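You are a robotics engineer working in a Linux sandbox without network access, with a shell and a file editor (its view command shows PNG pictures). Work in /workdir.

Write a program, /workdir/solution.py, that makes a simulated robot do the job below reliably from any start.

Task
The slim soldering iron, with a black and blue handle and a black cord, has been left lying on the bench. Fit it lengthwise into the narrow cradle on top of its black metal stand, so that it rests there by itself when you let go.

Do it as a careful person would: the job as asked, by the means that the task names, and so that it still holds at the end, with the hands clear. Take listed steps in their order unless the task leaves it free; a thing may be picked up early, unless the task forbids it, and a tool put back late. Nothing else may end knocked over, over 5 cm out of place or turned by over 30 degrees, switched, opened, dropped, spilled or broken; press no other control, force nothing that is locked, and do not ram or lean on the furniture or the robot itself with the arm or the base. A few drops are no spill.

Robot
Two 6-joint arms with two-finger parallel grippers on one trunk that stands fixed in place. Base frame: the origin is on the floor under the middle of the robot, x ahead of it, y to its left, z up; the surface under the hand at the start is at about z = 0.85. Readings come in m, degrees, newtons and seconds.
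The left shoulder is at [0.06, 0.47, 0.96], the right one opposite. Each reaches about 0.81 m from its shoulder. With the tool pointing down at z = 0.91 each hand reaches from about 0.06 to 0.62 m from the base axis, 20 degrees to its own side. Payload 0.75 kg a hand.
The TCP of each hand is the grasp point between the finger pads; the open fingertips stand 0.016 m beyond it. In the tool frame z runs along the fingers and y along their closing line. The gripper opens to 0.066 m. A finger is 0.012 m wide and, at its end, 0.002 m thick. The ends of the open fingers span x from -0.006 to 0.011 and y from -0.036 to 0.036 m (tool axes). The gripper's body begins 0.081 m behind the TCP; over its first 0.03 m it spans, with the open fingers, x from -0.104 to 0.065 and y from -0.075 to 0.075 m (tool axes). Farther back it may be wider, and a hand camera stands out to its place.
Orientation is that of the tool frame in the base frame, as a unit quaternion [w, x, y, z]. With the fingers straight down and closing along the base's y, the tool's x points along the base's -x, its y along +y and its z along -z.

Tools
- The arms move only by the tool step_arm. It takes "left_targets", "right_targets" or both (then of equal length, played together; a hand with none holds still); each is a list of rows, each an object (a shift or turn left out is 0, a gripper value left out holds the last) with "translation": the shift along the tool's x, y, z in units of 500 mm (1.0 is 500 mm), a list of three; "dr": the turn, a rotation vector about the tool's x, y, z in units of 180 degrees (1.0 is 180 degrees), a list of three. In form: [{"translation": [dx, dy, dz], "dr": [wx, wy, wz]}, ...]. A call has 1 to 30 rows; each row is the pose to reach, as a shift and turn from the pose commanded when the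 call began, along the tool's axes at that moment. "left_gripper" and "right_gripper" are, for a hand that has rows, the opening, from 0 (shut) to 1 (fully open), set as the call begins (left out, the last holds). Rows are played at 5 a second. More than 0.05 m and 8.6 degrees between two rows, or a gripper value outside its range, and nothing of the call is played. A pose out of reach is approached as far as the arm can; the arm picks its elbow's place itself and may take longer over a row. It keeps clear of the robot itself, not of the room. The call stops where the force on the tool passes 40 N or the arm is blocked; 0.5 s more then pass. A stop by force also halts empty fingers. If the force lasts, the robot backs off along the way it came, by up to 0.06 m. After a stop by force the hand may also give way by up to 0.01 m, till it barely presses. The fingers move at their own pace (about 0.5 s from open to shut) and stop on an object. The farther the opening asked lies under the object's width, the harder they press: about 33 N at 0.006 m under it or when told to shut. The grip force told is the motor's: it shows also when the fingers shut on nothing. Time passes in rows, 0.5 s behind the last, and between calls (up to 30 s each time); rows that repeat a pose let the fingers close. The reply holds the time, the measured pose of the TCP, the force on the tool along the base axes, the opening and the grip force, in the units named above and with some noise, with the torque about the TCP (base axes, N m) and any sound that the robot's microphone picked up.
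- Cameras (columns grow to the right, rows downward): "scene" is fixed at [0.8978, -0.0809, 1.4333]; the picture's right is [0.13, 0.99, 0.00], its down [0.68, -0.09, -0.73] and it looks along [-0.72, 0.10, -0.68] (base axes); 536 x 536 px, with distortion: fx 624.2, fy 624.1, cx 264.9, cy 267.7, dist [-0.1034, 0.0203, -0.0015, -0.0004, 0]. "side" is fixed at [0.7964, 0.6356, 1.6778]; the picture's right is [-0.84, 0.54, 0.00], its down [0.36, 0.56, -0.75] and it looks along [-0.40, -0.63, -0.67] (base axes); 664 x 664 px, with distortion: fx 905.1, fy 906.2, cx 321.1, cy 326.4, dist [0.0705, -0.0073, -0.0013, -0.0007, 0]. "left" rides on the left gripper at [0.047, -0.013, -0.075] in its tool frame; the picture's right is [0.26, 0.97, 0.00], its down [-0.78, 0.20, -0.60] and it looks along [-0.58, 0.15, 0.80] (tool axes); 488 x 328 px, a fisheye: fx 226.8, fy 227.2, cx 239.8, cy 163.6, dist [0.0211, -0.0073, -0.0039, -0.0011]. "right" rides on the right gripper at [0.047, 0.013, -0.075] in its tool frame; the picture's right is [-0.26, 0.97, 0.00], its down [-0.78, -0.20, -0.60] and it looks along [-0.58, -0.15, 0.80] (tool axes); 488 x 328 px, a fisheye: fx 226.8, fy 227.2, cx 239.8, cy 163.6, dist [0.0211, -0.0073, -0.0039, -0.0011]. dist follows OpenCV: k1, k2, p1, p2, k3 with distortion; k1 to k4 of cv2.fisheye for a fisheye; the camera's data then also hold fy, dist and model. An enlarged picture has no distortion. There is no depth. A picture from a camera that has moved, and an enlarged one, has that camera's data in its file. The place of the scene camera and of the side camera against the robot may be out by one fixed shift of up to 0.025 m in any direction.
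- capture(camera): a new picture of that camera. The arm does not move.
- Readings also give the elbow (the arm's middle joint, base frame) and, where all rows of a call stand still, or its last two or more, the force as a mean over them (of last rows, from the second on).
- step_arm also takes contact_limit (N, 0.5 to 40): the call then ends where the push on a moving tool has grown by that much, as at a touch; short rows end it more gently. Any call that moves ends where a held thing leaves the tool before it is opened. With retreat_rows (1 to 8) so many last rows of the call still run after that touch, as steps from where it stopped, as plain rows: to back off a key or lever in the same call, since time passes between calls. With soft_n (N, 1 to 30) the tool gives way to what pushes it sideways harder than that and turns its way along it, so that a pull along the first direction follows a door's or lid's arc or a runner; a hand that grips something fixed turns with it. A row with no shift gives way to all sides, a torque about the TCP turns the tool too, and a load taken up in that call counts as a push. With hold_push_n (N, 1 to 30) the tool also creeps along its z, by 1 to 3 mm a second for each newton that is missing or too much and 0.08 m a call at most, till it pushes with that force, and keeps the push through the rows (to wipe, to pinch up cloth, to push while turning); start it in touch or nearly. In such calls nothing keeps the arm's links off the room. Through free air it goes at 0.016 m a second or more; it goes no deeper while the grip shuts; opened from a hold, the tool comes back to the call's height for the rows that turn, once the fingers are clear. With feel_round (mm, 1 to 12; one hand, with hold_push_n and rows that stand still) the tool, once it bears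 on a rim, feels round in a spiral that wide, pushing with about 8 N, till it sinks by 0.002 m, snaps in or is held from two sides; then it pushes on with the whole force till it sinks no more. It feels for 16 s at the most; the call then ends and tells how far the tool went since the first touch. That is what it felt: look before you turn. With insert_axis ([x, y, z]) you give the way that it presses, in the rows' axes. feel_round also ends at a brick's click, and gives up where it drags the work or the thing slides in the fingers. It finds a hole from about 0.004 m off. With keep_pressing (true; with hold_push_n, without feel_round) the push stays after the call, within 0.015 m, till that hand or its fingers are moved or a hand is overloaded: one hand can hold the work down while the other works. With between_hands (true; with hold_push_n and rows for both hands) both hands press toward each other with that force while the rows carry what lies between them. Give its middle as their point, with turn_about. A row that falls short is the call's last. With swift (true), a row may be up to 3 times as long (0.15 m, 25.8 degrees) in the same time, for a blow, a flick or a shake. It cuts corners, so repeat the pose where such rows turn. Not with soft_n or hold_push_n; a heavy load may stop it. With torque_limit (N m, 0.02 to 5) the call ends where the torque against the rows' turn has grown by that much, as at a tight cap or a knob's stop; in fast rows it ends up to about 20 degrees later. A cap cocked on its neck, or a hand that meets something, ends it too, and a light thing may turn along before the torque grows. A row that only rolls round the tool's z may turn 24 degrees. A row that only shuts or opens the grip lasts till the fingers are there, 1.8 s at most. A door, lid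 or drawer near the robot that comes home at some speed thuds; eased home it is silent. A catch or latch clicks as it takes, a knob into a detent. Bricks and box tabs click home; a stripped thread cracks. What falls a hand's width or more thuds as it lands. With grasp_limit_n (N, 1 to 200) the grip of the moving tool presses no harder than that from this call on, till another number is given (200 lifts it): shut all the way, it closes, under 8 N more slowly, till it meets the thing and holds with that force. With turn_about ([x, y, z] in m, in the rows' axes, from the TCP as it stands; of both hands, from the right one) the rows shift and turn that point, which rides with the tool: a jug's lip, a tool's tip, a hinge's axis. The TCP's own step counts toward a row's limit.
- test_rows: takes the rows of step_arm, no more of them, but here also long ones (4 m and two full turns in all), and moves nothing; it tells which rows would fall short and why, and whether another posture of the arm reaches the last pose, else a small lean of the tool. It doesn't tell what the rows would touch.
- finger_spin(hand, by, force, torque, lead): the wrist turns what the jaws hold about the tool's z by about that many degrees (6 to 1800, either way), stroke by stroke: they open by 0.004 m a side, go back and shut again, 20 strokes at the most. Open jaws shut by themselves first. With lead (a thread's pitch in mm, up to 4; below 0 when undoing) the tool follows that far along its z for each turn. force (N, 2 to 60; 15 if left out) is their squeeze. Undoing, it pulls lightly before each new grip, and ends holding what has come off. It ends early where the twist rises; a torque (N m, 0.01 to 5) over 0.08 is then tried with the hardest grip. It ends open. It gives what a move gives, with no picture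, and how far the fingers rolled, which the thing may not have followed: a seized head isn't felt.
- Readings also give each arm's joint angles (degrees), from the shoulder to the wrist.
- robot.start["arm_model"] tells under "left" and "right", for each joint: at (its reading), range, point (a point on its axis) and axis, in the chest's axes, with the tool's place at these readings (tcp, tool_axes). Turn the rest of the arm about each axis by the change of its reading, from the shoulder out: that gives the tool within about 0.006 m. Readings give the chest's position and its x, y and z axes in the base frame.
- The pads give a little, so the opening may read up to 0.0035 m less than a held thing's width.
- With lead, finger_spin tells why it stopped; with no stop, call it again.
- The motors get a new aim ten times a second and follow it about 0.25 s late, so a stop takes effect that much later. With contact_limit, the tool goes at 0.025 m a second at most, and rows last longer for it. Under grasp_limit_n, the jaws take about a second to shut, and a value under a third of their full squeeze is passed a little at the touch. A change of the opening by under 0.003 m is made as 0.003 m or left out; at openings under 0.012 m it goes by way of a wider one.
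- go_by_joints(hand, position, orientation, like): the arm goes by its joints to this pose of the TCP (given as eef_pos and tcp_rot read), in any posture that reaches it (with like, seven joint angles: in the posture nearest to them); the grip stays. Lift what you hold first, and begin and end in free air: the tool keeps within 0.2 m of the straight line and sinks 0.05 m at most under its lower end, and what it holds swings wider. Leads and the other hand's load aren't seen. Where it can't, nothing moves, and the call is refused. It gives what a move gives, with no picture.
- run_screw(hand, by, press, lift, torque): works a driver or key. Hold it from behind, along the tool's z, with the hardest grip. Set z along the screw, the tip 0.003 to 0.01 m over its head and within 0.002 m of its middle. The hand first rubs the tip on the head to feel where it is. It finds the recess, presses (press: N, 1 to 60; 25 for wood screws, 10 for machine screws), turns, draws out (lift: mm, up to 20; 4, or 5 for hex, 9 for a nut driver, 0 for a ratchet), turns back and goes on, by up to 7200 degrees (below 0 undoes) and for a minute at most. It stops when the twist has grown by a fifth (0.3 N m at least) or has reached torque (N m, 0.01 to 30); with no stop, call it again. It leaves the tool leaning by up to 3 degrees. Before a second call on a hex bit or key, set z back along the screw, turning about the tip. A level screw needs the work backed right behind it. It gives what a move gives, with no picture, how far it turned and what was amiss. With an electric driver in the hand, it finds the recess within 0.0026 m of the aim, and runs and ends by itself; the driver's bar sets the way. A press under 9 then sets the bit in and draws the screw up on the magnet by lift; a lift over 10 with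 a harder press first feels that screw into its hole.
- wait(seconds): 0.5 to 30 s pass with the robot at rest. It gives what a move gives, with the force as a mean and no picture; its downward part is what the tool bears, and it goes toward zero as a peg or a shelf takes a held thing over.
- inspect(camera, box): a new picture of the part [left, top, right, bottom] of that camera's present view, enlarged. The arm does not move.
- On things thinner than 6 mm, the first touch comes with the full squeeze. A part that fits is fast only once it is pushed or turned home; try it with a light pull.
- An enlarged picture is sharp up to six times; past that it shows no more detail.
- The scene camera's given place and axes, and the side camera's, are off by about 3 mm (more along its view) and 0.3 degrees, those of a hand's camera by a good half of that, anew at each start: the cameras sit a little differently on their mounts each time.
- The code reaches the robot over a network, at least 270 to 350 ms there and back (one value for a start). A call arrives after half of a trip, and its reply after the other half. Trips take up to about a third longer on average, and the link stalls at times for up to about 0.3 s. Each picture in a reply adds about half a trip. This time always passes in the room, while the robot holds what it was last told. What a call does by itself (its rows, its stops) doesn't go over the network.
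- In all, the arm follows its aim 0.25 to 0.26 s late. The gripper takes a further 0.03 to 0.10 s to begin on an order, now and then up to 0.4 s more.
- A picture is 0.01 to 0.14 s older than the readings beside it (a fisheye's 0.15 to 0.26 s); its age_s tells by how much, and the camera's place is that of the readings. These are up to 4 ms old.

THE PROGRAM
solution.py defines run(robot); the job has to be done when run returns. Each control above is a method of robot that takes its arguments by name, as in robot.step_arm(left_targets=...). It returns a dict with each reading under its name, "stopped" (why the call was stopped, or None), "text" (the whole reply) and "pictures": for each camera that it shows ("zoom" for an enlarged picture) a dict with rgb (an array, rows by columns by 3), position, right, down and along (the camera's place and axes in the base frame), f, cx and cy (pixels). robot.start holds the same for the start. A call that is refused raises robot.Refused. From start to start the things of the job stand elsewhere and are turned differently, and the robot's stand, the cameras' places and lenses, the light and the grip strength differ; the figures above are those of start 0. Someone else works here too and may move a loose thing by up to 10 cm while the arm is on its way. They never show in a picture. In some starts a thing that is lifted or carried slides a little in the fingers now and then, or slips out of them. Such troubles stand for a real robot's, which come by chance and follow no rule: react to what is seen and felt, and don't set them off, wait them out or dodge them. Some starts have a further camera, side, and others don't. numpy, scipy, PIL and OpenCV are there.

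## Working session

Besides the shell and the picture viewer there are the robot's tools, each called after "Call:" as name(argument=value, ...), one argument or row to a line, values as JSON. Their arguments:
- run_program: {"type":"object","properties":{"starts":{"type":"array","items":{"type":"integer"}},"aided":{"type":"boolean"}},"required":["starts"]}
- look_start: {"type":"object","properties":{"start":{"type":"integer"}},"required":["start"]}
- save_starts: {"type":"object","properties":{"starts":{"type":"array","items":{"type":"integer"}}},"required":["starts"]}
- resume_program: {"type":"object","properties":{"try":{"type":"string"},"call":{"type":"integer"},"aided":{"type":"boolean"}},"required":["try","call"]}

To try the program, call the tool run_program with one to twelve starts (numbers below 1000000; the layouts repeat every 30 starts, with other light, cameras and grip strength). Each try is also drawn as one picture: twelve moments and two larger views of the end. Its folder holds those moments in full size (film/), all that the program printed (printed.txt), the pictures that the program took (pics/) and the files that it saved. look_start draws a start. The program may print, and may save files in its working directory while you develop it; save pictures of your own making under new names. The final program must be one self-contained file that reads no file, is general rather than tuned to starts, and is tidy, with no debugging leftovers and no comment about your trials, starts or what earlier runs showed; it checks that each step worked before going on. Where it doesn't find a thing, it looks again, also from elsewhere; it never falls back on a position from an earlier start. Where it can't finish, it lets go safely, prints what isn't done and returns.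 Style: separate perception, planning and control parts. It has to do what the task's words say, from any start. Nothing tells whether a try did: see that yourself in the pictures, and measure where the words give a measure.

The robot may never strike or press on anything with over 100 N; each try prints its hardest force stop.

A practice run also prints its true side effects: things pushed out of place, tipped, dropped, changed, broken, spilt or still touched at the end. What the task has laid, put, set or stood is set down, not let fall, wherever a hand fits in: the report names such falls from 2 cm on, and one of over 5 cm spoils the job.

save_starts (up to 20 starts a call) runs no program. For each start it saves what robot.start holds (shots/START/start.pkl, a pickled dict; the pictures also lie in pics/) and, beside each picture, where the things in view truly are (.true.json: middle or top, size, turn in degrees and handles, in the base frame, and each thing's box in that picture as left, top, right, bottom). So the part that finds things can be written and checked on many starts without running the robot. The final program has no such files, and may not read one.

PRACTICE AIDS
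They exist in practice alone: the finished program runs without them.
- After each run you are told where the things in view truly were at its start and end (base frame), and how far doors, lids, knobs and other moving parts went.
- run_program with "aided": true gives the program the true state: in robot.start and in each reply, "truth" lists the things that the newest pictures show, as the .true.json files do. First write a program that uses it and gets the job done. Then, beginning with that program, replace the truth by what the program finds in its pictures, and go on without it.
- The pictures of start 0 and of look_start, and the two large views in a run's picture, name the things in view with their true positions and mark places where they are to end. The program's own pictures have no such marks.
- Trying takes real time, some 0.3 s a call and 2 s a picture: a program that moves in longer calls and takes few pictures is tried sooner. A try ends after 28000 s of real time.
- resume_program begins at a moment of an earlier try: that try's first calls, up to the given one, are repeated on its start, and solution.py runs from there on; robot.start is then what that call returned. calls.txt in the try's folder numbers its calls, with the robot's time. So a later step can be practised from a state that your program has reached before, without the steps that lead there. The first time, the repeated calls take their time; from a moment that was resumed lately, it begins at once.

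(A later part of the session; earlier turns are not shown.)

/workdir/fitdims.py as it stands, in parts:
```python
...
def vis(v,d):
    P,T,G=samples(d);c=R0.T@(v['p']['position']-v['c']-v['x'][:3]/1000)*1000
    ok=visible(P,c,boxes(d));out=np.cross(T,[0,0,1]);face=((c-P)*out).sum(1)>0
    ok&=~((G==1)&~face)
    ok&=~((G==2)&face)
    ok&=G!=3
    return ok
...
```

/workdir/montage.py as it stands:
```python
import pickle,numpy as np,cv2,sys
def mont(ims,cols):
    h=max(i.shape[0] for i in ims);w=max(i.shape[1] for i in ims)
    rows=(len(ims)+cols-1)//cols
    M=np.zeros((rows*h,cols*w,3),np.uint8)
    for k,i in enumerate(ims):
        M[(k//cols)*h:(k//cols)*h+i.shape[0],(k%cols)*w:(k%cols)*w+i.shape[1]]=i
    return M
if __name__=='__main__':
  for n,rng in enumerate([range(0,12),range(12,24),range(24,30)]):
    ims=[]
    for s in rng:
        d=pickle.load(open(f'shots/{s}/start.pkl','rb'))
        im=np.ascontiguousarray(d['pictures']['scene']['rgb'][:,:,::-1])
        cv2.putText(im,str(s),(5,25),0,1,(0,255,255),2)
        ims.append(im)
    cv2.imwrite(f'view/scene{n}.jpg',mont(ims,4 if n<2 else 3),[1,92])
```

```bash
mkdir -p /workdir/src; cd /workdir/src; cat > a_head.py <<'E'
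"""Lay the soldering iron in the cradle of its stand.

Perception fits 3-D outlines of the iron and the stand to all cameras at once, which also
tells how far each camera and each hand truly is from its reading.  Planning picks the hand
and its lean.  Control picks the iron up, guides it into the forks by sight and checks the result.
Lengths are in metres and angles in radians unless a name says otherwise.
"""
import itertools

import cv2
import numpy as np
from scipy.spatial import ConvexHull
from scipy.spatial.transform import Rotation

MM = 0.001
DEG = np.pi / 180
UP = np.array([0.0, 0.0, 1.0])
BENCH_Z = 0.85
HANDS = ("right", "left")
FIXED_CAMERAS = ("scene", "side")


# ======================================================================================
# Geometry and the shapes of the things
# ======================================================================================

def unit(v):
    return v / np.maximum(np.linalg.norm(v, axis=-1, keepdims=True), 1e-12)


def turn(vector):
    return Rotation.from_rotvec(vector).as_matrix()


def turn_of(matrix):
    return Rotation.from_matrix(matrix).as_rotvec()


def pose(rotation, position):
    result = np.eye(4)
    result[:3, :3], result[:3, 3] = rotation, position
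    return result


def flat_pose(x, y, z, yaw):
    return pose(turn(UP * yaw), [x, y, z])


def apply(frame, points):
    return np.asarray(points, float) @ frame[:3, :3].T + frame[:3, 3]


def nudged(frame, step):
    """The frame shifted by step[:3] and turned about its own origin by step[3:] (base axes)."""
    return pose(turn(step[3:]) @ frame[:3, :3], frame[:3, 3] + step[:3])


def step_between(start, end):
    return np.r_[end[:3, 3] - start[:3, 3], turn_of(end[:3, :3] @ start[:3, :3].T)]


def shifted(frame, shift):
    return pose(frame[:3, :3], frame[:3, 3] + shift)


def heading(frame):
    return np.arctan2(frame[1, 0], frame[0, 0])


def wrap(angle):
    return (angle + np.pi) % (2 * np.pi) - np.pi


BENCH, DARK, BLUE, STEEL, ROBOT = range(5)


class Solid:
    """A convex piece of one material, given by its corners in millimetres."""

    def __init__(self, corners, material):
        self.corners = np.array(corners, float) * MM
        self.planes = np.unique(ConvexHull(self.corners).equations.round(7), axis=0)
        self.material = material

    def hit(self, eye, rays):
        """Distance along each ray to the solid (inf for a miss) and the normal there."""
        rate = rays @ self.planes[:, :3].T
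        reach = -(self.planes[:, :3] @ eye + self.planes[:, 3]) / np.where(rate == 0, 1e-12, rate)
        entries = np.where(rate < 0, reach, -np.inf)
        enter, leave = entries.max(1), np.where(rate < 0, np.inf, reach).min(1)
        return np.where((enter < leave) & (enter > 0), enter, np.inf), self.planes[entries.argmax(1), :3]

    def clearance(self, points):
        return (points @ self.planes[:, :3].T + self.planes[:, 3]).max(-1)


def box(xs, ys, zs):
    return list(itertools.product(xs, ys, zs))


def along_lines(lines, spacing):
    """Evenly spaced points and their tangents on polylines given in millimetres."""
    points, tangents = [], []
    for line in lines:
        line = np.array(line, float)
        for a, b in zip(line[:-1], line[1:]):
            count = max(1, int(np.linalg.norm(b - a) / spacing))
            points.append(a + np.outer((np.arange(count) + 0.5) / count, b - a))
            tangents.append(np.tile(unit(b - a), (count, 1)))
    return np.vstack(points) * MM, np.vstack(tangents)


class Stand:
    """Origin on the bench midway between the two forks, x toward the steel tip guard."""
    FORK_X = 22 * MM
    FORK_TOP = 52.6 * MM
    AXIS_HEIGHT = 43.3 * MM         # of an iron that lies in both notches
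    MIDDLE = np.array([30, 0, 20]) * MM
    RADIUS = 0.085

    def __init__(self):
        foot, shoulder, top = self._rim(0, 0.8), self._rim(0, 10.3), self._rim(1.5, 11.8)
        self.solids = [Solid(foot + shoulder + top, DARK)]
        lines = [foot + foot[:1], shoulder + shoulder[:1], top + top[:1]]
        for x, notch, floor in ((22, 7.0, 37.8), (-22, 8.8, 36.0)):
            xs = (x - 2.9, x + 2.9)
            self.solids.append(Solid(box(xs, (-15.7, 15.7), (11.8, floor)), DARK))
            self.solids += [Solid(box(xs, (s * notch, s * 15.7), (floor - 1, 52.6)), DARK) for s in (-1, 1)]
            face = [(-15.7, 11.8), (-15.7, 52.6), (-notch, 52.6), (-notch, floor),
                    (notch, floor), (notch, 52.6), (15.7, 52.6), (15.7, 11.8)]
            lines += [[(side, y, z) for y, z in face + face[:1]] for side in xs]
            lines += [[(side, y, z) for side in xs] for y, z in face]
        guard_x, guard_z = (48.3, 101.9), (34.7, 51.0)
        self.solids += [Solid(corners, STEEL) for corners in (
            box(guard_x, (-12.5, 12.5), (34.7, 35.7)), box((100.9, 101.9), (-12.5, 12.5), guard_z),
            box(guard_x, (-12.5, -11.5), guard_z), box(guard_x, (11.5, 12.5), guard_z),
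            box((36.3, 68.5), (-18, 18), (11.8, 13.2)), box((56, 65), (-5, 5), (13.2, 34.7)))]
        plan = [(48.3, -12.5), (101.9, -12.5), (101.9, 12.5), (48.3, 12.5)]
        lines += [[(x, y, 51.0) for x, y in plan], [(x, y, 34.7) for x, y in plan + plan[:1]]]
        lines += [[(x, y, z) for z in guard_z] for x, y in plan]
        lines.append([(68.5, -18, 13.2), (36.3, -18, 13.2), (36.3, 18, 13.2), (68.5, 18, 13.2)])
        self.points, self.tangents = along_lines(lines, 1.8)

    @staticmethod
    def _rim(inset, z):
        centres = ((60, 26.6), (-32.2, 26.6), (-32.2, -26.6), (60, -26.6))
        return [(x + (8.9 - inset) * np.cos(a), y + (8.9 - inset) * np.sin(a), z)
                for quarter, (x, y) in enumerate(centres) for a in (90 * quarter + np.arange(0, 91, 30)) * DEG]

    def edges(self, eye):
        return self.points, self.tangents


class Iron:
    """A body of revolution: origin on the axis where the cradle's middle belongs, x toward the tip."""
    TAIL, TIP = -65 * MM, 97 * MM
    LYING_HEIGHT = 8.5 * MM
    MIDDLE = np.array([16, 0, 0]) * MM
    RADIUS = 0.09
    PIECES = ((DARK, ((-65, 3.5), (-51, 4.9))),
              (DARK, ((-51, 4.9), (-47, 7.2), (-41, 7.4), (-8.5, 7.1))),
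              (BLUE, ((-8.5, 7.1), (2, 5.8))),
              (BLUE, ((2, 5.8), (29.3, 5.6))),
              (DARK, ((29.3, 5.6), (32, 8.5), (34.3, 8.5), (35, 7))),
              (DARK, ((35, 4.8), (43.3, 4.8))),
              (STEEL, ((43.3, 3.1), (77.5, 3.1), (79, 2))),
              (STEEL, ((79, 1.9), (86, 1.9), (97, 0.5))))
    RINGS = ((-8.5, 7.1), (29.3, 5.6), (32, 8.5), (34.3, 8.5), (43.3, 4.8), (43.3, 3.1), (79, 2))

    def __init__(self):
        around = np.arange(20) * 18 * DEG
        self.solids = [Solid([(x, r * np.cos(a), r * np.sin(a)) for x, r in profile for a in around], material)
                       for material, profile in self.PIECES]
        self.profile, self.slopes = along_lines([profile for _, profile in self.PIECES], 1.2)
        rings = []
        for x, r in self.RINGS:
            rings.append([(x, r * np.cos(a), r * np.sin(a)) for a in np.linspace(0, 2 * np.pi, int(4 * r) + 2)])
        self.ring_points, self.ring_tangents = along_lines(rings, 2.0)

    def edges(self, eye):
        """The rings, and the two lines where sight from the eye grazes the body."""
        x, r = self.profile.T
        graze = (r + self.slopes[:, 1] / self.slopes[:, 0] * (eye[0] - x)) / np.hypot(eye[1], eye[2])
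        seen = np.abs(graze) < 0.95
        points, tangents = [self.ring_points], [self.ring_tangents]
        for side in (-1, 1):
            angle = np.arctan2(eye[2], eye[1]) + side * np.arccos(graze[seen])
            outward = np.c_[np.cos(angle), np.sin(angle)]
            points.append(np.c_[x[seen], r[seen, None] * outward])
            tangents.append(np.c_[self.slopes[seen, 0], self.slopes[seen, 1:] * outward])
        return np.vstack(points), np.vstack(tangents)


def gripper_solids(opening):
    """A rough hull of the hand in its tool frame; the two fingers come first."""
    half = opening / MM / 2
    finger = box((-6.5, 6.5), (0, 2.5), (16.5,)) + box((-19, 19), (-1, 21), (-52,)) + box((-15, 15), (0, 21), (-81,))
    solids = [Solid([(x, side * (half + y), z) for x, y, z in finger], ROBOT) for side in (-1, 1)]
    solids += [Solid(box((-17, 17), (side * (half + 14), side * (half + 36)), (-36, -81)), ROBOT) for side in (-1, 1)]
    solids += [Solid(corners, ROBOT) for corners in (
        box((-25, 25), (-75, 75), (-78, -111)), box((-40, 40), (-40, 40), (-100, -230)),
        box((-104, -25), (-26, 26), (-81, -135)), box((38, 65), (-25, 25), (-77, -110)))]
    return solids


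SHAPES = {"stand": Stand(), "iron": Iron()}
E
cat > b_perception.py <<'E'


# ======================================================================================
# Perception
# ======================================================================================

def ramp(value, low, high):
    return np.clip((value - low) / (high - low), 0, 1)


def sample(image, pixels):
    pixels = pixels.astype(np.float32)
    return cv2.remap(image, pixels[..., 0], pixels[..., 1], cv2.INTER_LINEAR, borderMode=cv2.BORDER_REPLICATE)


class View:
    """One picture: its lens, its place on the body that carries it, and maps of the materials in it."""

    def __init__(self, camera, picture, carrier):
        self.camera, self.picture = camera, picture
        axes = np.column_stack([picture[name] for name in ("right", "down", "along")])
        self.mount = np.linalg.inv(carrier) @ pose(Rotation.from_matrix(axes).as_matrix(), picture["position"])
        self.height, self.width = picture["rgb"].shape[:2]
        colour = cv2.GaussianBlur(picture["rgb"].astype(np.float32), (0, 0), 0.8) + 8
        warmth = np.log(colour[..., 0] / colour[..., 2])
        green = np.log(colour[..., 1] / np.sqrt(colour[..., 0] * colour[..., 2]))
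        light = colour.max(2)
        wood = (warmth > 0.35) & (warmth < 1.2) & (green > 0) & (green < 0.25) & (light > 90)
        wood_warmth, wood_light = 0.65, 185.0
        if wood.mean() > 0.03:
            wood_warmth, wood_light = np.median(warmth[wood]), np.median(light[wood])
        warmth -= np.float32(np.clip(wood_warmth - 0.65, -0.15, 0.15))
        self.tone = np.sqrt(colour / np.float32(wood_light))
        dark = ramp(warmth, 0.5, 0.15) * ramp(warmth, -0.75, -0.3) * ramp(light / wood_light, 0.95, 0.6)
        self.maps = {DARK: dark.astype(np.float32), BLUE: ramp(warmth, -0.25, -0.8).astype(np.float32)}

    def project(self, frame, points):
        """Pixels of base-frame points for the camera standing at frame."""
        lens = self.picture
        x, y, z = np.moveaxis((points - frame[:3, 3]) @ frame[:3, :3], -1, 0)
        if lens.get("model") == "fisheye":
            radius = np.maximum(np.hypot(x, y), 1e-9)
            angle = np.minimum(np.arctan2(radius, z), 1.5)
            scale = angle * np.polyval([*lens["dist"][::-1], 1], angle ** 2) / radius
            a, b = x * scale, y * scale
        else:
            a, b = x / np.maximum(z, 1e-3), y / np.maximum(z, 1e-3)
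            if lens.get("dist") is not None:
                k1, k2, p1, p2, k3 = lens["dist"]
                square = np.minimum(a * a + b * b, 1.5)
                scale = np.polyval([k3, k2, k1, 1], square)
                a, b = (a * scale + 2 * p1 * a * b + p2 * (square + 2 * a * a),
                        b * scale + 2 * p2 * a * b + p1 * (square + 2 * b * b))
        return np.stack([lens["f"] * a + lens["cx"], lens.get("fy", lens["f"]) * b + lens["cy"]], -1)

    def contains(self, pixels, margin=3):
        u, v = pixels[..., 0], pixels[..., 1]
        inside = (u > margin) & (v > margin) & (u < self.width - 1 - margin) & (v < self.height - 1 - margin)
        if self.picture.get("model") == "fisheye":
            inside &= np.hypot(u - self.picture["cx"], v - self.picture["cy"]) < self.picture["f"]
        return inside


def first_hits(eye, rays, bodies):
    """Distance, material and surface normal of what each ray meets first; bodies are (frame, solids)."""
    distance, material = np.full(len(rays), np.inf), np.full(len(rays), BENCH)
    normal = np.zeros((len(rays), 3))
    for frame, solids in bodies:
        local_eye, local_rays = (eye - frame[:3, 3]) @ frame[:3, :3], rays @ frame[:3, :3]
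        for solid in solids:
            reach, face = solid.hit(local_eye, local_rays)
            nearer = reach < distance
            distance[nearer], material[nearer] = reach[nearer], solid.material
            normal[nearer] = face[nearer] @ frame[:3, :3].T
    return distance, material, normal


class Outline:
    """The edge points of a thing that a view should show.

    Each normal points away from the blue or dark side; kind is that side's material, or STEEL
    for an edge that shows only as some change of tone.
    """

    def __init__(self, view, camera, shape, frame, bodies):
        eye = camera[:3, 3]
        points, tangents = shape.edges((eye - frame[:3, 3]) @ frame[:3, :3])
        points, tangents = apply(frame, points), tangents @ frame[:3, :3].T
        distance = np.linalg.norm(points - eye, axis=1)
        across = np.cross(unit(points - eye), tangents)
        keep = np.linalg.norm(across, axis=1) > 0.3
        across = unit(across)
        (far_a, a, face_a), (far_b, b, face_b) = (
            first_hits(eye, unit(points + side * 0.45 * MM * across - eye), bodies) for side in (-1, 1))
        keep &= np.abs(np.minimum(far_a, far_b) - distance) < 3.5 * MM
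        keep &= (a != ROBOT) & (b != ROBOT)
        jump = np.abs(np.minimum(far_a, 9) - np.minimum(far_b, 9)) > 4 * MM
        keep &= (a != b) | jump | ((face_a * face_b).sum(1) < 0.3)
        kind = np.where((a == BLUE) != (b == BLUE), BLUE, np.where((a == DARK) != (b == DARK), DARK, STEEL))
        across[(kind != STEEL) & (b == kind)] *= -1
        pixels = view.project(camera, points)
        keep &= view.contains(pixels)
        run = unit(view.project(camera, points + 0.1 * MM * tangents) - pixels)
        normals = np.c_[run[:, 1], -run[:, 0]]
        density = ((view.project(camera, points + 0.1 * MM * across) - pixels) * normals).sum(1) / (0.1 * MM)
        normals *= np.sign(density)[:, None]
        self.points, self.across, self.kind = points[keep], across[keep], kind[keep]
        self.pixels, self.normals, self.density = pixels[keep], normals[keep], np.abs(density[keep])


def step_maps(maps, valid, gap):
    """For each material and each of 16 directions: how clearly the material ends at a pixel."""
    result = {}
    for material, image in maps.items():
        image = cv2.GaussianBlur(image, (0, 0), gap / 2)
        size = image.shape[::-1]
        for index in range(8):
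            dx, dy = gap * np.cos(index * np.pi / 8), gap * np.sin(index * np.pi / 8)
            step = (cv2.warpAffine(image, np.float32([[1, 0, dx], [0, 1, dy]]), size) -
                    cv2.warpAffine(image, np.float32([[1, 0, -dx], [0, 1, -dy]]), size)) * valid
            result[material, index], result[material, index + 8] = np.clip(step, 0, 0.7), np.clip(-step, 0, 0.7)
    return result


def match_scores(steps, pixels, normals, kinds, size):
    """Mean step strength under an outline for each of its shifts (0 <= shift < size)."""
    total = np.zeros(size[::-1], np.float32)
    bins = np.round(np.arctan2(normals[:, 1], normals[:, 0]) / (np.pi / 8)).astype(int) % 16
    for (u, v), index, kind in zip(np.round(pixels).astype(int), bins, kinds):
        total += steps[kind, index][v:v + size[1], u:u + size[0]]
    return total / (0.7 * max(len(pixels), 1))


def robot_mask(view, camera, bodies):
    """1 where the picture is free of the hands, else 0."""
    mask = np.ones((view.height, view.width), np.float32)
    share = np.linspace(0, 1, 7)[:, None, None, None]
    for frame, solids in bodies:
        for solid in solids:
            if solid.material == ROBOT:
                corners = apply(frame, solid.corners)
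                points = (corners[:, None] * share + corners[None] * (1 - share)).reshape(-1, 3)
                points = points[unit(points - camera[:3, 3]) @ camera[:3, 2] > 0.3]
                if len(points) > 30:
                    hull = cv2.convexHull(np.clip(view.project(camera, points), -3000, 3000).astype(np.int32))
                    cv2.fillConvexPoly(mask, hull, 0)
    return cv2.erode(mask, np.ones((3, 3)))


def search_outline(view, outline, mask, reach, swing):
    """Slide, turn and scale an outline over the picture; gives its best score and offsets along the normals."""
    clear = np.flatnonzero(outline.kind != STEEL)
    if len(clear) < 25:
        return 0.0, None
    clear = clear[::max(1, len(clear) // 110)]
    cell = max(1.0, np.median(outline.density) * 0.8 * MM)
    span = int(reach * np.median(outline.density) / cell) + 2
    centre = outline.pixels[clear].mean(0)
    spread = (outline.pixels - centre) / cell
    half = int(1.15 * np.linalg.norm(spread[clear], axis=1).max()) + 2
    axis = np.arange(-half - span, half + span + 1) * cell
    grid = np.stack(np.meshgrid(axis, axis), -1) + centre
    maps = {kind: sample(cv2.GaussianBlur(image, (0, 0), cell / 2), grid) for kind, image in view.maps.items()}
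    steps = step_maps(maps, sample(mask, grid) * view.contains(grid).astype(np.float32), 1.6)
    angles = np.linspace(-swing, swing, 2 * int(np.ceil(swing / (2 * DEG))) + 1)
    scales = (0.88, 0.92, 0.96, 1, 1.04, 1.08, 1.13) if view.camera in HANDS else (0.98, 1, 1.02)
    best = (0.0, None)
    for angle, scale in itertools.product(angles, scales):
        spin = turn(UP * angle)[:2, :2]
        placed = scale * spread @ spin.T
        scores = match_scores(steps, placed[clear] + half, outline.normals[clear] @ spin.T,
                              outline.kind[clear], (2 * span + 1, 2 * span + 1))
        _, score, _, place = cv2.minMaxLoc(scores)
        if score > best[0]:
            moved = centre + (placed + np.array(place) - span) * cell - outline.pixels
            best = (score, (moved * outline.normals).sum(1))
    return best


def measure_edges(view, outline, reach):
    """Find each edge along its normal; gives the offsets in pixels and how clear each edge is (0 to 1)."""
    limit = np.maximum(reach * outline.density, 1.5)[:, None]
    count = int(2 * min(limit.max(), 20)) + 4
    offsets = np.arange(-count, count + 1) / 2
    line = outline.pixels[:, None] + offsets[:, None] * outline.normals[:, None]
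    run = (outline.normals[:, ::-1] * [1, -1] * np.maximum(0.5 * MM * outline.density, 0.6)[:, None])[:, None]

    def profile(image):
        return sum(sample(image, line + k * run) for k in (-1, 0, 1)) / 3

    contrast = np.linalg.norm(np.gradient(profile(view.tone), axis=1), axis=2) * 2
    score = contrast.copy()
    clarity = ramp(contrast, 0.012, 0.07) * 0.5
    for kind, image in view.maps.items():
        rows = outline.kind == kind
        share = np.pad(profile(image)[rows], ((0, 0), (3, 3)), mode="edge")
        drop = np.clip(share[:, :-6] - share[:, 6:], 0, 1)
        score[rows], clarity[rows] = drop * np.sqrt(contrast[rows] + 0.01), ramp(drop, 0.1, 0.5)
    peak = np.zeros(score.shape, bool)
    peak[:, 1:-1] = (score[:, 1:-1] > score[:, :-2]) & (score[:, 1:-1] >= score[:, 2:])
    merit = peak * score * (1 - 0.6 * (offsets / limit) ** 2) * (np.abs(offsets) <= limit)
    rows, best = np.arange(len(score)), np.clip(merit.argmax(1), 1, 2 * count - 1)
    before, at, after = (score[rows, best + k] for k in (-1, 0, 1))
    fraction = np.clip(0.5 * (after - before) / np.maximum(2 * at - before - after, 1e-9), -0.5, 0.5)
    return offsets[best] + fraction / 2, clarity[rows, best] * (merit[rows, best] > 0)


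class Fit:
    """Joint estimate of the frames of things, hands and fixed cameras from the edges in some views.

    priors: name -> (expected frame, six deviations: shift and turn along the base axes).
    openings: hand -> finger opening, for the hands that may hide something.
    """
    STAGES = (3.0 * MM, 2.2 * MM, 1.5 * MM, 1.0 * MM, 0.8 * MM, 0.8 * MM)
    SLACK = np.array([0.2 * MM, 0.2 * MM, 0.006, 0.12 * MM])   # a view's own bias: shift, size, edge width

    def __init__(self, views, priors, openings, reach, swing):
        self.priors = priors
        self.frames = {name: frame for name, (frame, _) in priors.items()}
        self.grippers = {hand: gripper_solids(opening) for hand, opening in openings.items()}
        self.support, self.seen = {}, {}
        self.pairs = []
        rough = []
        for view in views:
            mask = robot_mask(view, self.camera(view), self.bodies(view))
            for name in SHAPES.keys() & priors.keys():
                outline = self.outline(view, name)
                score, offsets = search_outline(view, outline, mask, reach[view.camera, name], swing[view.camera, name])
                self.seen[view.camera, name] = score
                if score > 0.3:
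                    self.pairs.append((view, name))
                    rough.append((outline, offsets, (outline.kind != STEEL) / (3 * MM) ** 2))
        self.solve(rough, 3, None)
        self.refine(self.STAGES)
        poor = [pair for pair in self.pairs if self.support[pair[0].camera, pair[1]] < 0.4]
        if poor:
            self.pairs = [pair for pair in self.pairs if pair not in poor]
            self.refine(self.STAGES[1:])

    def camera(self, view):
        return self.frames[view.camera] @ view.mount

    def bodies(self, view):
        things = [(self.frames[name], SHAPES[name].solids) for name in SHAPES if name in self.frames]
        return things + [(self.frames[hand], solids[:4] if hand == view.camera else solids)
                         for hand, solids in self.grippers.items()]

    def outline(self, view, name):
        return Outline(view, self.camera(view), SHAPES[name], self.frames[name], self.bodies(view))

    def refine(self, stages):
        for reach in stages:
            edges, self.support = [], {}
            for view, name in self.pairs:
                outline = self.outline(view, name)
                if len(outline.kind) == 0:
                    offsets = clarity = np.zeros(0)
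                else:
                    offsets, clarity = measure_edges(view, outline, reach)
                noise = np.hypot(0.25 * MM, 0.4 / outline.density)
                edges.append((outline, offsets, clarity / noise ** 2))
                close = (clarity > 0.3) & (np.abs(offsets) < np.maximum(0.6 * MM * outline.density, 1.0))
                clear = outline.kind != STEEL
                self.support[view.camera, name] = close[clear].sum() / max(clear.sum(), 30)
            self.solve(edges, 4, reach / 3)

    def solve(self, edges, rounds, scale):
        """Robust Gauss-Newton steps that move the frames so that the outlines meet the measured edges."""
        names = list(self.frames)
        self.slots = {name: slice(6 * k, 6 * k + 6) for k, name in enumerate(names)}
        size = 6 * len(names) + 4 * len(edges)
        local = [apply(np.linalg.inv(self.frames[name]), edge[0].points) for (_, name), edge in zip(self.pairs, edges)]
        bias = np.zeros((len(edges), 4))
        for _ in range(rounds):
            matrix, vector = np.zeros((size, size)), np.zeros(size)
            for name, (expected, deviation) in self.priors.items():
                weight = 1 / np.asarray(deviation) ** 2
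                matrix[self.slots[name], self.slots[name]] += np.diag(weight)
                vector[self.slots[name]] += weight * step_between(self.frames[name], expected)
            for k, ((view, name), (outline, offsets, weight)) in enumerate(zip(self.pairs, edges)):
                own = slice(6 * len(names) + 4 * k, 6 * len(names) + 4 * k + 4)
                matrix[own, own] += np.diag(1 / self.SLACK ** 2)
                vector[own] -= bias[k] / self.SLACK ** 2
                if len(offsets) == 0:
                    continue
                camera, points = self.camera(view), apply(self.frames[name], local[k])
                pixels = view.project(camera, points)
                slope = np.column_stack([((view.project(camera, points + 1e-5 * axis) - pixels) * outline.normals).sum(1)
                                         for axis in np.eye(3)]) / (1e-5 * outline.density[:, None])
                rows = np.zeros((len(points), size))
                for moved, sign in ((name, 1), (view.camera, -1)):
                    rows[:, self.slots[moved]] = sign * np.c_[slope, np.cross(points - self.frames[moved][:3, 3], slope)]
                rows[:, own] = np.c_[outline.normals, (slope * (points - points.mean(0))).sum(1), outline.kind != STEEL]
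                gap = (offsets + ((outline.pixels - pixels) * outline.normals).sum(1)) / outline.density
                gap -= rows[:, own] @ bias[k]
                if scale is not None:
                    weight = weight / (1 + (gap / np.maximum(scale, 0.5 / outline.density)) ** 2)
                matrix += rows.T @ (rows * weight[:, None])
                vector += rows.T @ (gap * weight)
            step = np.linalg.solve(matrix, vector)
            self.frames = {name: nudged(self.frames[name], step[self.slots[name]]) for name in names}
            bias += step[6 * len(names):].reshape(-1, 4)
        self.covariance = np.linalg.inv(matrix)

    def cameras_showing(self, name):
        return [camera for (camera, thing), share in self.support.items() if thing == name and share >= 0.4]

    def doubt(self, name, other, point):
        """Standard deviations (base axes) of a point of one frame as seen from the other."""
        rows = np.zeros((3, len(self.covariance)))
        for moved, sign in ((name, 1), (other, -1)):
            rows[:, self.slots[moved]] = sign * np.c_[np.eye(3), np.cross(point - self.frames[moved][:3, 3], np.eye(3))]
        return np.sqrt(np.diag(rows @ self.covariance @ rows.T))


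SEARCH_AREA = ((0.2, 0.85), (-0.6, 0.6))


def find_candidates(view, carrier, name, count):
    """Search a top view of the bench for a thing; gives the best few (score, frame), best first."""
    cell, pad = 2.2 * MM, 70
    shape, camera = SHAPES[name], carrier @ view.mount
    height = Iron.LYING_HEIGHT if name == "iron" else 0.0
    level = BENCH_Z + 8 * MM
    xs, ys = (np.arange(low - pad * cell, high + pad * cell, cell) for low, high in SEARCH_AREA)
    grid = np.stack([*np.meshgrid(xs, ys), np.full((len(ys), len(xs)), level)], -1)
    pixels = view.project(camera, grid)
    valid = view.contains(pixels) & ((grid - camera[:3, 3]) @ camera[:3, 2] > 0)
    steps = step_maps({kind: sample(image, pixels) for kind, image in view.maps.items()}, valid.astype(np.float32), 1.2)
    size = (len(xs) - 2 * pad, len(ys) - 2 * pad)
    centre = np.array([np.mean(SEARCH_AREA[0]), np.mean(SEARCH_AREA[1]), level])
    eye = centre + 0.8 * unit(camera[:3, 3] - centre)
    template_camera = pose(Rotation.align_vectors([centre - eye], [UP])[0].as_matrix(), eye)
    found = []
    for yaw in np.arange(0, 360, 4) * DEG:
        frame = flat_pose(centre[0], centre[1], BENCH_Z + height, yaw)
        outline = Outline(view, template_camera, shape, frame, [(frame, shape.solids)])
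        use = np.flatnonzero((outline.kind != STEEL) & (outline.points[:, 2] < BENCH_Z + 20 * MM))
        use = use[::max(1, len(use) // 60)]
        flat, beside = (eye + (points - eye) * ((level - eye[2]) / (points[:, 2:] - eye[2]))
                        for points in (outline.points[use], outline.points[use] + MM * outline.across[use]))
        run = np.cross(outline.points[use] - eye, outline.across[use])
        normals = np.cross(run, outline.points[use] - eye)[:, :2]
        normals *= np.sign((normals * (beside - flat)[:, :2]).sum(1))[:, None]
        scores = match_scores(steps, (flat - centre)[:, :2] / cell + pad, normals, outline.kind[use], size)
        for _ in range(2):
            _, score, _, (u, v) = cv2.minMaxLoc(scores)
            found.append((score, flat_pose(xs[pad + u], ys[pad + v], BENCH_Z + height, yaw)))
            cv2.circle(scores, (u, v), 20, 0, -1)
    best = []
    for score, frame in sorted(found, key=lambda item: -item[0]):
        if len(best) < count and all(np.linalg.norm(frame[:3, 3] - other[:3, 3]) > 0.02 or
                                     abs(wrap(heading(frame) - heading(other))) > 25 * DEG for _, other in best):
            best.append((score, frame))
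    return best
E
cd ..; cat > lib.py <<'E'
import glob
exec(''.join(open(f).read() for f in sorted(glob.glob('/workdir/src/[a-e]_*.py'))))
import pickle,json
np.set_printoptions(precision=2,suppress=True,linewidth=200)
def true_frames(things):
    T={t['name']:t for t in things};o={}
    if 'iron cradle' in T:
        c=T['iron cradle'];o['stand']=flat_pose(c['top'][0],c['top'][1],c['top'][2]-.036,c['yaw']*DEG)
    if 'soldering iron' in T:
        i=T['soldering iron'];R=turn(UP*i['yaw']*DEG)@turn([0,i['tilt']*DEG,0]);o['iron']=pose(R,np.array(i['centre'])-R[:,0]*.016)
    return o
def shot_truth(s):
    return true_frames([t for f in glob.glob(f'/workdir/shots/{s}/pics/*.true.json') for t in json.load(open(f))['things']])
def draw(fit,view,k=1.5,crop=False):
    im=cv2.resize((255*(view.picture['rgb'][:,:,::-1]/255.)**.7).astype(np.uint8),None,fx=k,fy=k,interpolation=cv2.INTER_CUBIC)
    m=cv2.resize(robot_mask(view,fit.camera(view),fit.bodies(view)),im.shape[1::-1])
    cv2.drawContours(im,cv2.findContours((m<.5).astype(np.uint8),cv2.RETR_LIST,cv2.CHAIN_APPROX_NONE)[0],-1,(255,0,255),1)
    for n in SHAPES:
        if n in fit.frames:
            o=fit.outline(view,n)
            for u,kd in zip((o.pixels+.5)*k-.5,o.kind): cv2.circle(im,(int(u[0]*16),int(u[1]*16)),16,{DARK:(0,255,0),BLUE:(0,0,255),STEEL:(0,255,255)}[kd],-1,cv2.LINE_AA,4)
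    return im
from montage import mont
E
cat > t_detect.py <<'E'
from lib import *
import time,sys
for s in range(30):
    d=pickle.load(open(f'shots/{s}/start.pkl','rb'));T=shot_truth(s);line=f'{s:2d}'
    for cam in ('scene','side'):
        C=pose(np.eye(3),[.5,0,.85]);v=View(cam,d['pictures'][cam],C)
        for n in ('iron','stand'):
            t=time.time();c=find_candidates(v,C,n,4)
            ok=[np.linalg.norm(f[:2,3]-T[n][:2,3])<.04 and abs(wrap(heading(f)-heading(T[n])))<10*DEG for _,f in c]
            line+=' | '+' '.join(f'{sc:.2f}'+('*' if o else ' ') for (sc,f),o in zip(c,ok))
    print(line,round(time.time()-t,1),flush=True)
E
python3 t_detect.py
```

```text
 0 | 0.83* 0.60  0.56  0.48  | 0.84* 0.70  0.53  0.49  | 0.82* 0.52  0.38  0.34  | 0.82  0.82* 0.45  0.43  1.8
 1 | 0.82* 0.54  0.38  0.38  | 0.72* 0.62  0.46  0.43  | 0.76* 0.51  0.33  0.33  | 0.77  0.76* 0.43  0.43  1.2
 2 | 0.79* 0.49  0.33  0.32  | 0.83* 0.69  0.59  0.53  | 0.88* 0.58  0.38  0.37  | 0.81* 0.70  0.55  0.53  1.2
 3 | 0.83* 0.53  0.38  0.32  | 0.83* 0.72  0.57  0.45  | 0.81* 0.63  0.36  0.35  | 0.76* 0.60  0.51  0.51  1.1
 4 | 0.86* 0.53  0.35  0.30  | 0.88* 0.77  0.51  0.46  | 0.83* 0.50  0.40  0.40  | 0.82* 0.71  0.50  0.48  1.2
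 5 | 0.67* 0.43  0.36  0.33  | 0.65  0.63* 0.52  0.51  | 0.77* 0.48  0.41  0.40  | 0.69* 0.63  0.55  0.53  1.1
 6 | 0.44* 0.40  0.35  0.34  | 0.60  0.54* 0.51  0.50  | 0.67* 0.53  0.40  0.38  | 0.71  0.68* 0.56  0.53  1.5
 7 | 0.81* 0.51  0.39  0.38  | 0.83* 0.69  0.51  0.49  | 0.91* 0.60  0.36  0.34* | 0.84* 0.78  0.51  0.49  1.2
 8 | 0.62* 0.41  0.38  0.33  | 0.75* 0.62  0.58  0.58  | 0.86* 0.61  0.34  0.33  | 0.83* 0.82  0.56  0.51  1.1
 9 | 0.74* 0.50  0.30  0.30  | 0.77* 0.67  0.47  0.47  | 0.81* 0.58  0.31  0.30  | 0.74* 0.71  0.61  0.55  1.2
10 | 0.83* 0.52  0.37  0.34  | 0.85* 0.72  0.48  0.48  | 0.79* 0.53  0.36  0.33  | 0.86* 0.78  0.50  0.46  1.1
11 | 0.71* 0.43  0.34  0.34  | 0.74  0.69* 0.58  0.47  | 0.91* 0.60  0.33  0.33  | 0.88* 0.67  0.51  0.50  1.3
12 | 0.81* 0.57  0.36  0.32  | 0.78* 0.67  0.50  0.48  | 0.88* 0.55  0.39  0.36  | 0.84* 0.73  0.47  0.47  1.1
13 | 0.85* 0.54  0.31  0.30  | 0.77* 0.70  0.46  0.41  | 0.60* 0.51  0.42  0.38  | 0.74* 0.66  0.47  0.46  1.2
14 | 0.67* 0.42  0.39  0.33  | 0.80* 0.67  0.60  0.60  | 0.74* 0.55  0.35  0.34  | 0.68* 0.67  0.49  0.45  1.2
15 | 0.83* 0.49  0.34  0.33  | 0.88* 0.78  0.50  0.50  | 0.83* 0.57  0.47  0.41  | 0.80* 0.69  0.45  0.44  1.1
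16 | 0.82* 0.52  0.35  0.35  | 0.91* 0.70  0.42  0.41  | 0.83* 0.58  0.43  0.40  | 0.83* 0.69  0.53  0.53  1.1
17 | 0.81* 0.57  0.33  0.31  | 0.83* 0.73  0.54  0.51  | 0.87* 0.52  0.37  0.36  | 0.78* 0.63  0.50  0.49  1.2
18 | 0.52* 0.39  0.39  0.37  | 0.55* 0.55  0.44  0.44  | 0.75* 0.56  0.41  0.40  | 0.82* 0.69  0.53  0.53  1.1
19 | 0.90* 0.53  0.35  0.34  | 0.91  0.83* 0.47  0.46  | 0.85* 0.56  0.40  0.34  | 0.74* 0.62  0.60  0.56  1.1
20 | 0.87* 0.58  0.41  0.39  | 0.83* 0.66  0.53  0.52  | 0.85* 0.47  0.34  0.32  | 0.86* 0.82  0.48  0.45  1.1
21 | 0.78* 0.47  0.32  0.31  | 0.79* 0.62  0.57  0.57  | 0.82* 0.53  0.38  0.33  | 0.79* 0.70  0.51  0.45  1.1
22 | 0.82* 0.57  0.35  0.35  | 0.87* 0.67  0.51  0.51  | 0.86* 0.51  0.33  0.32  | 0.81* 0.80  0.54  0.48  1.1
23 | 0.85* 0.51  0.40  0.37  | 0.93* 0.72  0.49  0.48  | 0.82* 0.59  0.36  0.28  | 0.80* 0.69  0.53  0.53  1.2
24 | 0.92* 0.50  0.48  0.42  | 0.85* 0.68  0.50  0.44  | 0.80* 0.60  0.46  0.45  | 0.77* 0.65  0.46  0.45  1.1
25 | 0.84* 0.53  0.33  0.32  | 0.86* 0.69  0.51  0.45  | 0.81* 0.49  0.35  0.34  | 0.80* 0.76  0.57  0.49  1.1
26 | 0.82* 0.51  0.34  0.31  | 0.84* 0.78  0.51  0.50  | 0.87* 0.61  0.41  0.38  | 0.83* 0.70  0.53  0.49  1.1
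27 | 0.77* 0.50  0.36  0.33  | 0.77* 0.61  0.55  0.46  | 0.84* 0.57  0.35  0.34  | 0.88* 0.81  0.46  0.46  1.1
28 | 0.77* 0.48  0.38  0.34  | 0.87* 0.69  0.47  0.44  | 0.78* 0.47  0.38  0.34  | 0.72* 0.64  0.50  0.45  1.1
29 | 0.74* 0.50  0.42  0.41  | 0.78* 0.69  0.49  0.45  | 0.82* 0.51  0.36  0.36  | 0.88* 0.87  0.49  0.48  1.1
```

```bash
cd /workdir; cat > t_fit.py <<'E'
from lib import *
import time,collections
ims=[]
for s in (0,1,7,24):
    d=pickle.load(open(f'runs/004_start{s}/data.pkl','rb'));T=true_frames(d['start']['truth'])
    C=pose(np.eye(3),[.5,0,.85])
    for k,l in enumerate(d['looks']):
        t=time.time()
        V=[View('right',l['right'],l['T']),View('scene',l['scene'],C)]
        pri={'stand':(T['stand'],[.0003]*3+[.002,.002,.003]),'iron':(T['iron'],[.001]*3+[.03]*3),'right':(l['T'],[.01]*3+[.07]*3),'scene':(C,[.015]*3+[.006]*3)}
        reach=collections.defaultdict(lambda:.03);sw=collections.defaultdict(lambda:6*DEG)
        f=Fit(V,pri,{'right':l['w']},reach,sw)
        e=step_between(l['T'],f.frames['right']);R=l['T'][:3,:3]
        print(s,k,'q',np.round(l['q'])[[0,1,3,4,5,6]],'dp',e[:3]*1e3,'dr',e[3:]/DEG,'tool',e[3:]@R/DEG,'sd',f.doubt('right','stand',l['T'][:3,3])*1e3,{a[0][:2]+a[1][:2]:(round(f.seen[a],2),round(float(f.support.get(a,0)),2)) for a in f.seen},round(time.time()-t,1))
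        if (s,k) in((7,0),(24,4),(0,1)): ims+=[draw(f,V[0],1.8),draw(f,V[1],1.1)]
cv2.imwrite('view/z.jpg',np.hstack([np.vstack(ims[0::2]),np.vstack(ims[1::2])]),[1,90])
E
python3 t_fit.py
```

```text
0 0 q [ 34.  56.  12.  26. 110. -42.] dp [ 0.56 -8.09  0.39] dr [ 0.18 -1.12  2.25] tool [ 0.32  0.41 -2.46] sd [0.35 0.53 0.95] {'rist': (0.89, 0.91), 'riir': (0.72, 0.49), 'scst': (0.86, 0.91), 'scir': (0.78, 0.78)} 0.6
0 1 q [ 34.  49.  35.  25.  96. -51.] dp [ 2.81 -4.45 -2.44] dr [-0.89 -0.31  2.61] tool [-0.52  1.51 -2.27] sd [0.27 0.46 0.77] {'rist': (0.83, 0.89), 'riir': (0.54, 0.57), 'scst': (0.84, 0.95), 'scir': (0.75, 0.78)} 0.6
0 2 q [ 34.  60.  13.  26. 111. -45.] dp [-0.61 -6.34  5.34] dr [ 0.22 -2.44  2.47] tool [ 1.64  0.57 -3.01] sd [0.27 0.47 0.87] {'rist': (0.85, 0.88), 'riir': (0.52, 0.53), 'scst': (0.82, 0.81), 'scir': (0.75, 0.81)} 0.7
0 3 q [ 34.  58.  16.  25. 110. -46.] dp [-1.67 -8.73 -2.46] dr [-0.86 -0.39  2.43] tool [-0.23  1.56 -2.07] sd [0.28 0.46 0.82] {'rist': (0.79, 0.87), 'riir': (0.43, 0.47), 'scst': (0.86, 0.93), 'scir': (0.78, 0.77)} 0.6
0 4 q [ 33.  35.  63.  29.  71. -63.] dp [ 1.62 -3.31 -3.61] dr [-1.19 -0.49  3.13] tool [-1.11  1.45 -2.85] sd [0.26 0.59 0.78] {'rist': (0.8, 0.83), 'riir': (0.34, 0.0), 'scst': (0.87, 0.96), 'scir': (0.75, 0.79)} 0.8
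1 0 q [ 41.  51.  14.  17. 108. -11.] dp [-2.3  -3.01  5.4 ] dr [-0.25 -0.14  3.24] tool [-0.36  0.91 -3.1 ] sd [0.59 0.54 1.14] {'rist': (0.86, 0.95), 'riir': (0.77, 0.45), 'scst': (0.67, 0.83), 'scir': (0.59, 0.42)} 0.6
1 1 q [ 40.  53.  13.  19. 107. -18.] dp [-1.79 -3.06  3.11] dr [-0.14 -0.24  3.24] tool [-0.43  0.81 -3.12] sd [0.68 0.62 1.31] {'rist': (0.82, 0.84), 'riir': (0.0, 0.0), 'scst': (0.67, 0.83), 'scir': (0.39, 0.55)} 0.5
1 2 q [ 40.  53.  14.  19. 106. -19.] dp [-0.8  -2.85  3.33] dr [-0.11 -0.08  3.17] tool [-0.56  0.87 -3.  ] sd [0.65 0.61 1.27] {'rist': (0.8, 0.84), 'riir': (0.0, 0.0), 'scst': (0.63, 0.83), 'scir': (0.33, 0.57)} 0.6
1 3 q [ 39.  53.  16.  20. 106. -20.] dp [-0.99 -2.97  2.89] dr [-0.03 -0.13  3.25] tool [-0.53  0.82 -3.1 ] sd [0.64 0.6  1.24] {'rist': (0.81, 0.82), 'riir': (0.0, 0.0), 'scst': (0.6, 0.84), 'scir': (0.22, 0.0)} 0.4
1 4 q [ 35.  63.   8.  25.  95. -44.] dp [ 0.12 -3.05 -1.04] dr [ 0.51 -0.87  3.28] tool [-0.78 -0.16 -3.34] sd [0.3  0.59 0.83] {'rist': (0.81, 0.78), 'riir': (0.34, 0.0), 'scst': (0.44, 0.7), 'scir': (0.0, 0.0)} 0.7
7 0 q [ 30.  42.  40.  25. 101. -53.] dp [ 1.16 -7.02  0.47] dr [-0.84 -1.4   3.18] tool [ 0.37  1.66 -3.14] sd [0.41 0.49 0.97] {'rist': (0.88, 0.92), 'riir': (0.71, 0.49), 'scst': (0.75, 0.74), 'scir': (0.6, 0.71)} 1.0
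7 1 q [ 30.  40.  53.  25.  90. -59.] dp [ 1.44 -6.97  1.27] dr [-0.94 -1.09  3.69] tool [-0.13  1.86 -3.49] sd [0.26 0.44 0.74] {'rist': (0.86, 0.88), 'riir': (0.79, 0.44), 'scst': (0.7, 0.68), 'scir': (0.76, 0.57)} 1.0
7 2 q [ 30.  59.  14.  25. 119. -48.] dp [-0.44 -7.45  3.29] dr [-0.56 -1.5   2.75] tool [ 0.99  1.61 -2.56] sd [0.3  0.39 0.82] {'rist': (0.79, 0.84), 'riir': (0.48, 0.47), 'scst': (0.72, 0.69), 'scir': (0.66, 0.53)} 0.5
7 3 q [ 31.  60.  12.  24. 120. -48.] dp [-0.36 -7.3   2.43] dr [-0.78 -0.99  2.77] tool [ 0.55  1.82 -2.38] sd [0.3  0.39 0.81] {'rist': (0.74, 0.78), 'riir': (0.63, 0.53), 'scst': (0.7, 0.7), 'scir': (0.62, 0.55)} 0.7
7 4 q [ 28.  29.  73.  30.  69. -69.] dp [-0.17 -5.87 -0.72] dr [-1.3  -1.28  3.96] tool [-0.81  1.62 -3.97] sd [0.26 0.61 0.79] {'rist': (0.82, 0.8), 'riir': (0.21, 0.0), 'scst': (0.67, 0.78), 'scir': (0.77, 0.0)} 0.9
24 0 q [ 42.  53.  13.  21. 108. -20.] dp [-0.77  3.63  2.15] dr [-0.04 -0.6   1.71] tool [ 0.14  0.28 -1.78] sd [0.48 0.54 1.12] {'rist': (0.74, 0.8), 'riir': (0.76, 0.58), 'scst': (0.86, 0.94), 'scir': (0.0, 0.0)} 0.6
24 1 q [ 40.  57.  14.  24. 104. -33.] dp [-0.61  2.9  -0.63] dr [ 0.69 -0.79  1.67] tool [ 0.1  -0.34 -1.94] sd [0.35 0.47 0.94] {'rist': (0.78, 0.82), 'riir': (0.39, 0.86), 'scst': (0.87, 0.97), 'scir': (0.0, 0.0)} 0.6
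24 2 q [ 39.  57.  16.  24. 104. -34.] dp [-1.2   3.45 -1.24] dr [ 0.46 -0.86  1.72] tool [ 0.24 -0.09 -1.96] sd [0.32 0.45 0.88] {'rist': (0.8, 0.84), 'riir': (0.39, 0.85), 'scst': (0.87, 0.95), 'scir': (0.0, 0.0)} 0.5
24 3 q [ 39.  57.  16.  24. 104. -34.] dp [-0.89  3.35 -1.  ] dr [ 0.39 -0.66  1.76] tool [ 0.05  0.03 -1.92] sd [0.32 0.45 0.89] {'rist': (0.78, 0.83), 'riir': (0.39, 0.93), 'scst': (0.87, 0.95), 'scir': (0.0, 0.0)} 0.5
24 4 q [ 37.  43.  49.  28.  74. -56.] dp [-1.41  3.2  -1.01] dr [ 0.1  -0.98  1.8 ] tool [-0.07  0.04 -2.05] sd [0.27 0.55 0.74] {'rist': (0.84, 0.82), 'riir': (0.45, 0.47), 'scst': (0.88, 0.99), 'scir': (0.0, 0.0)} 0.6
```

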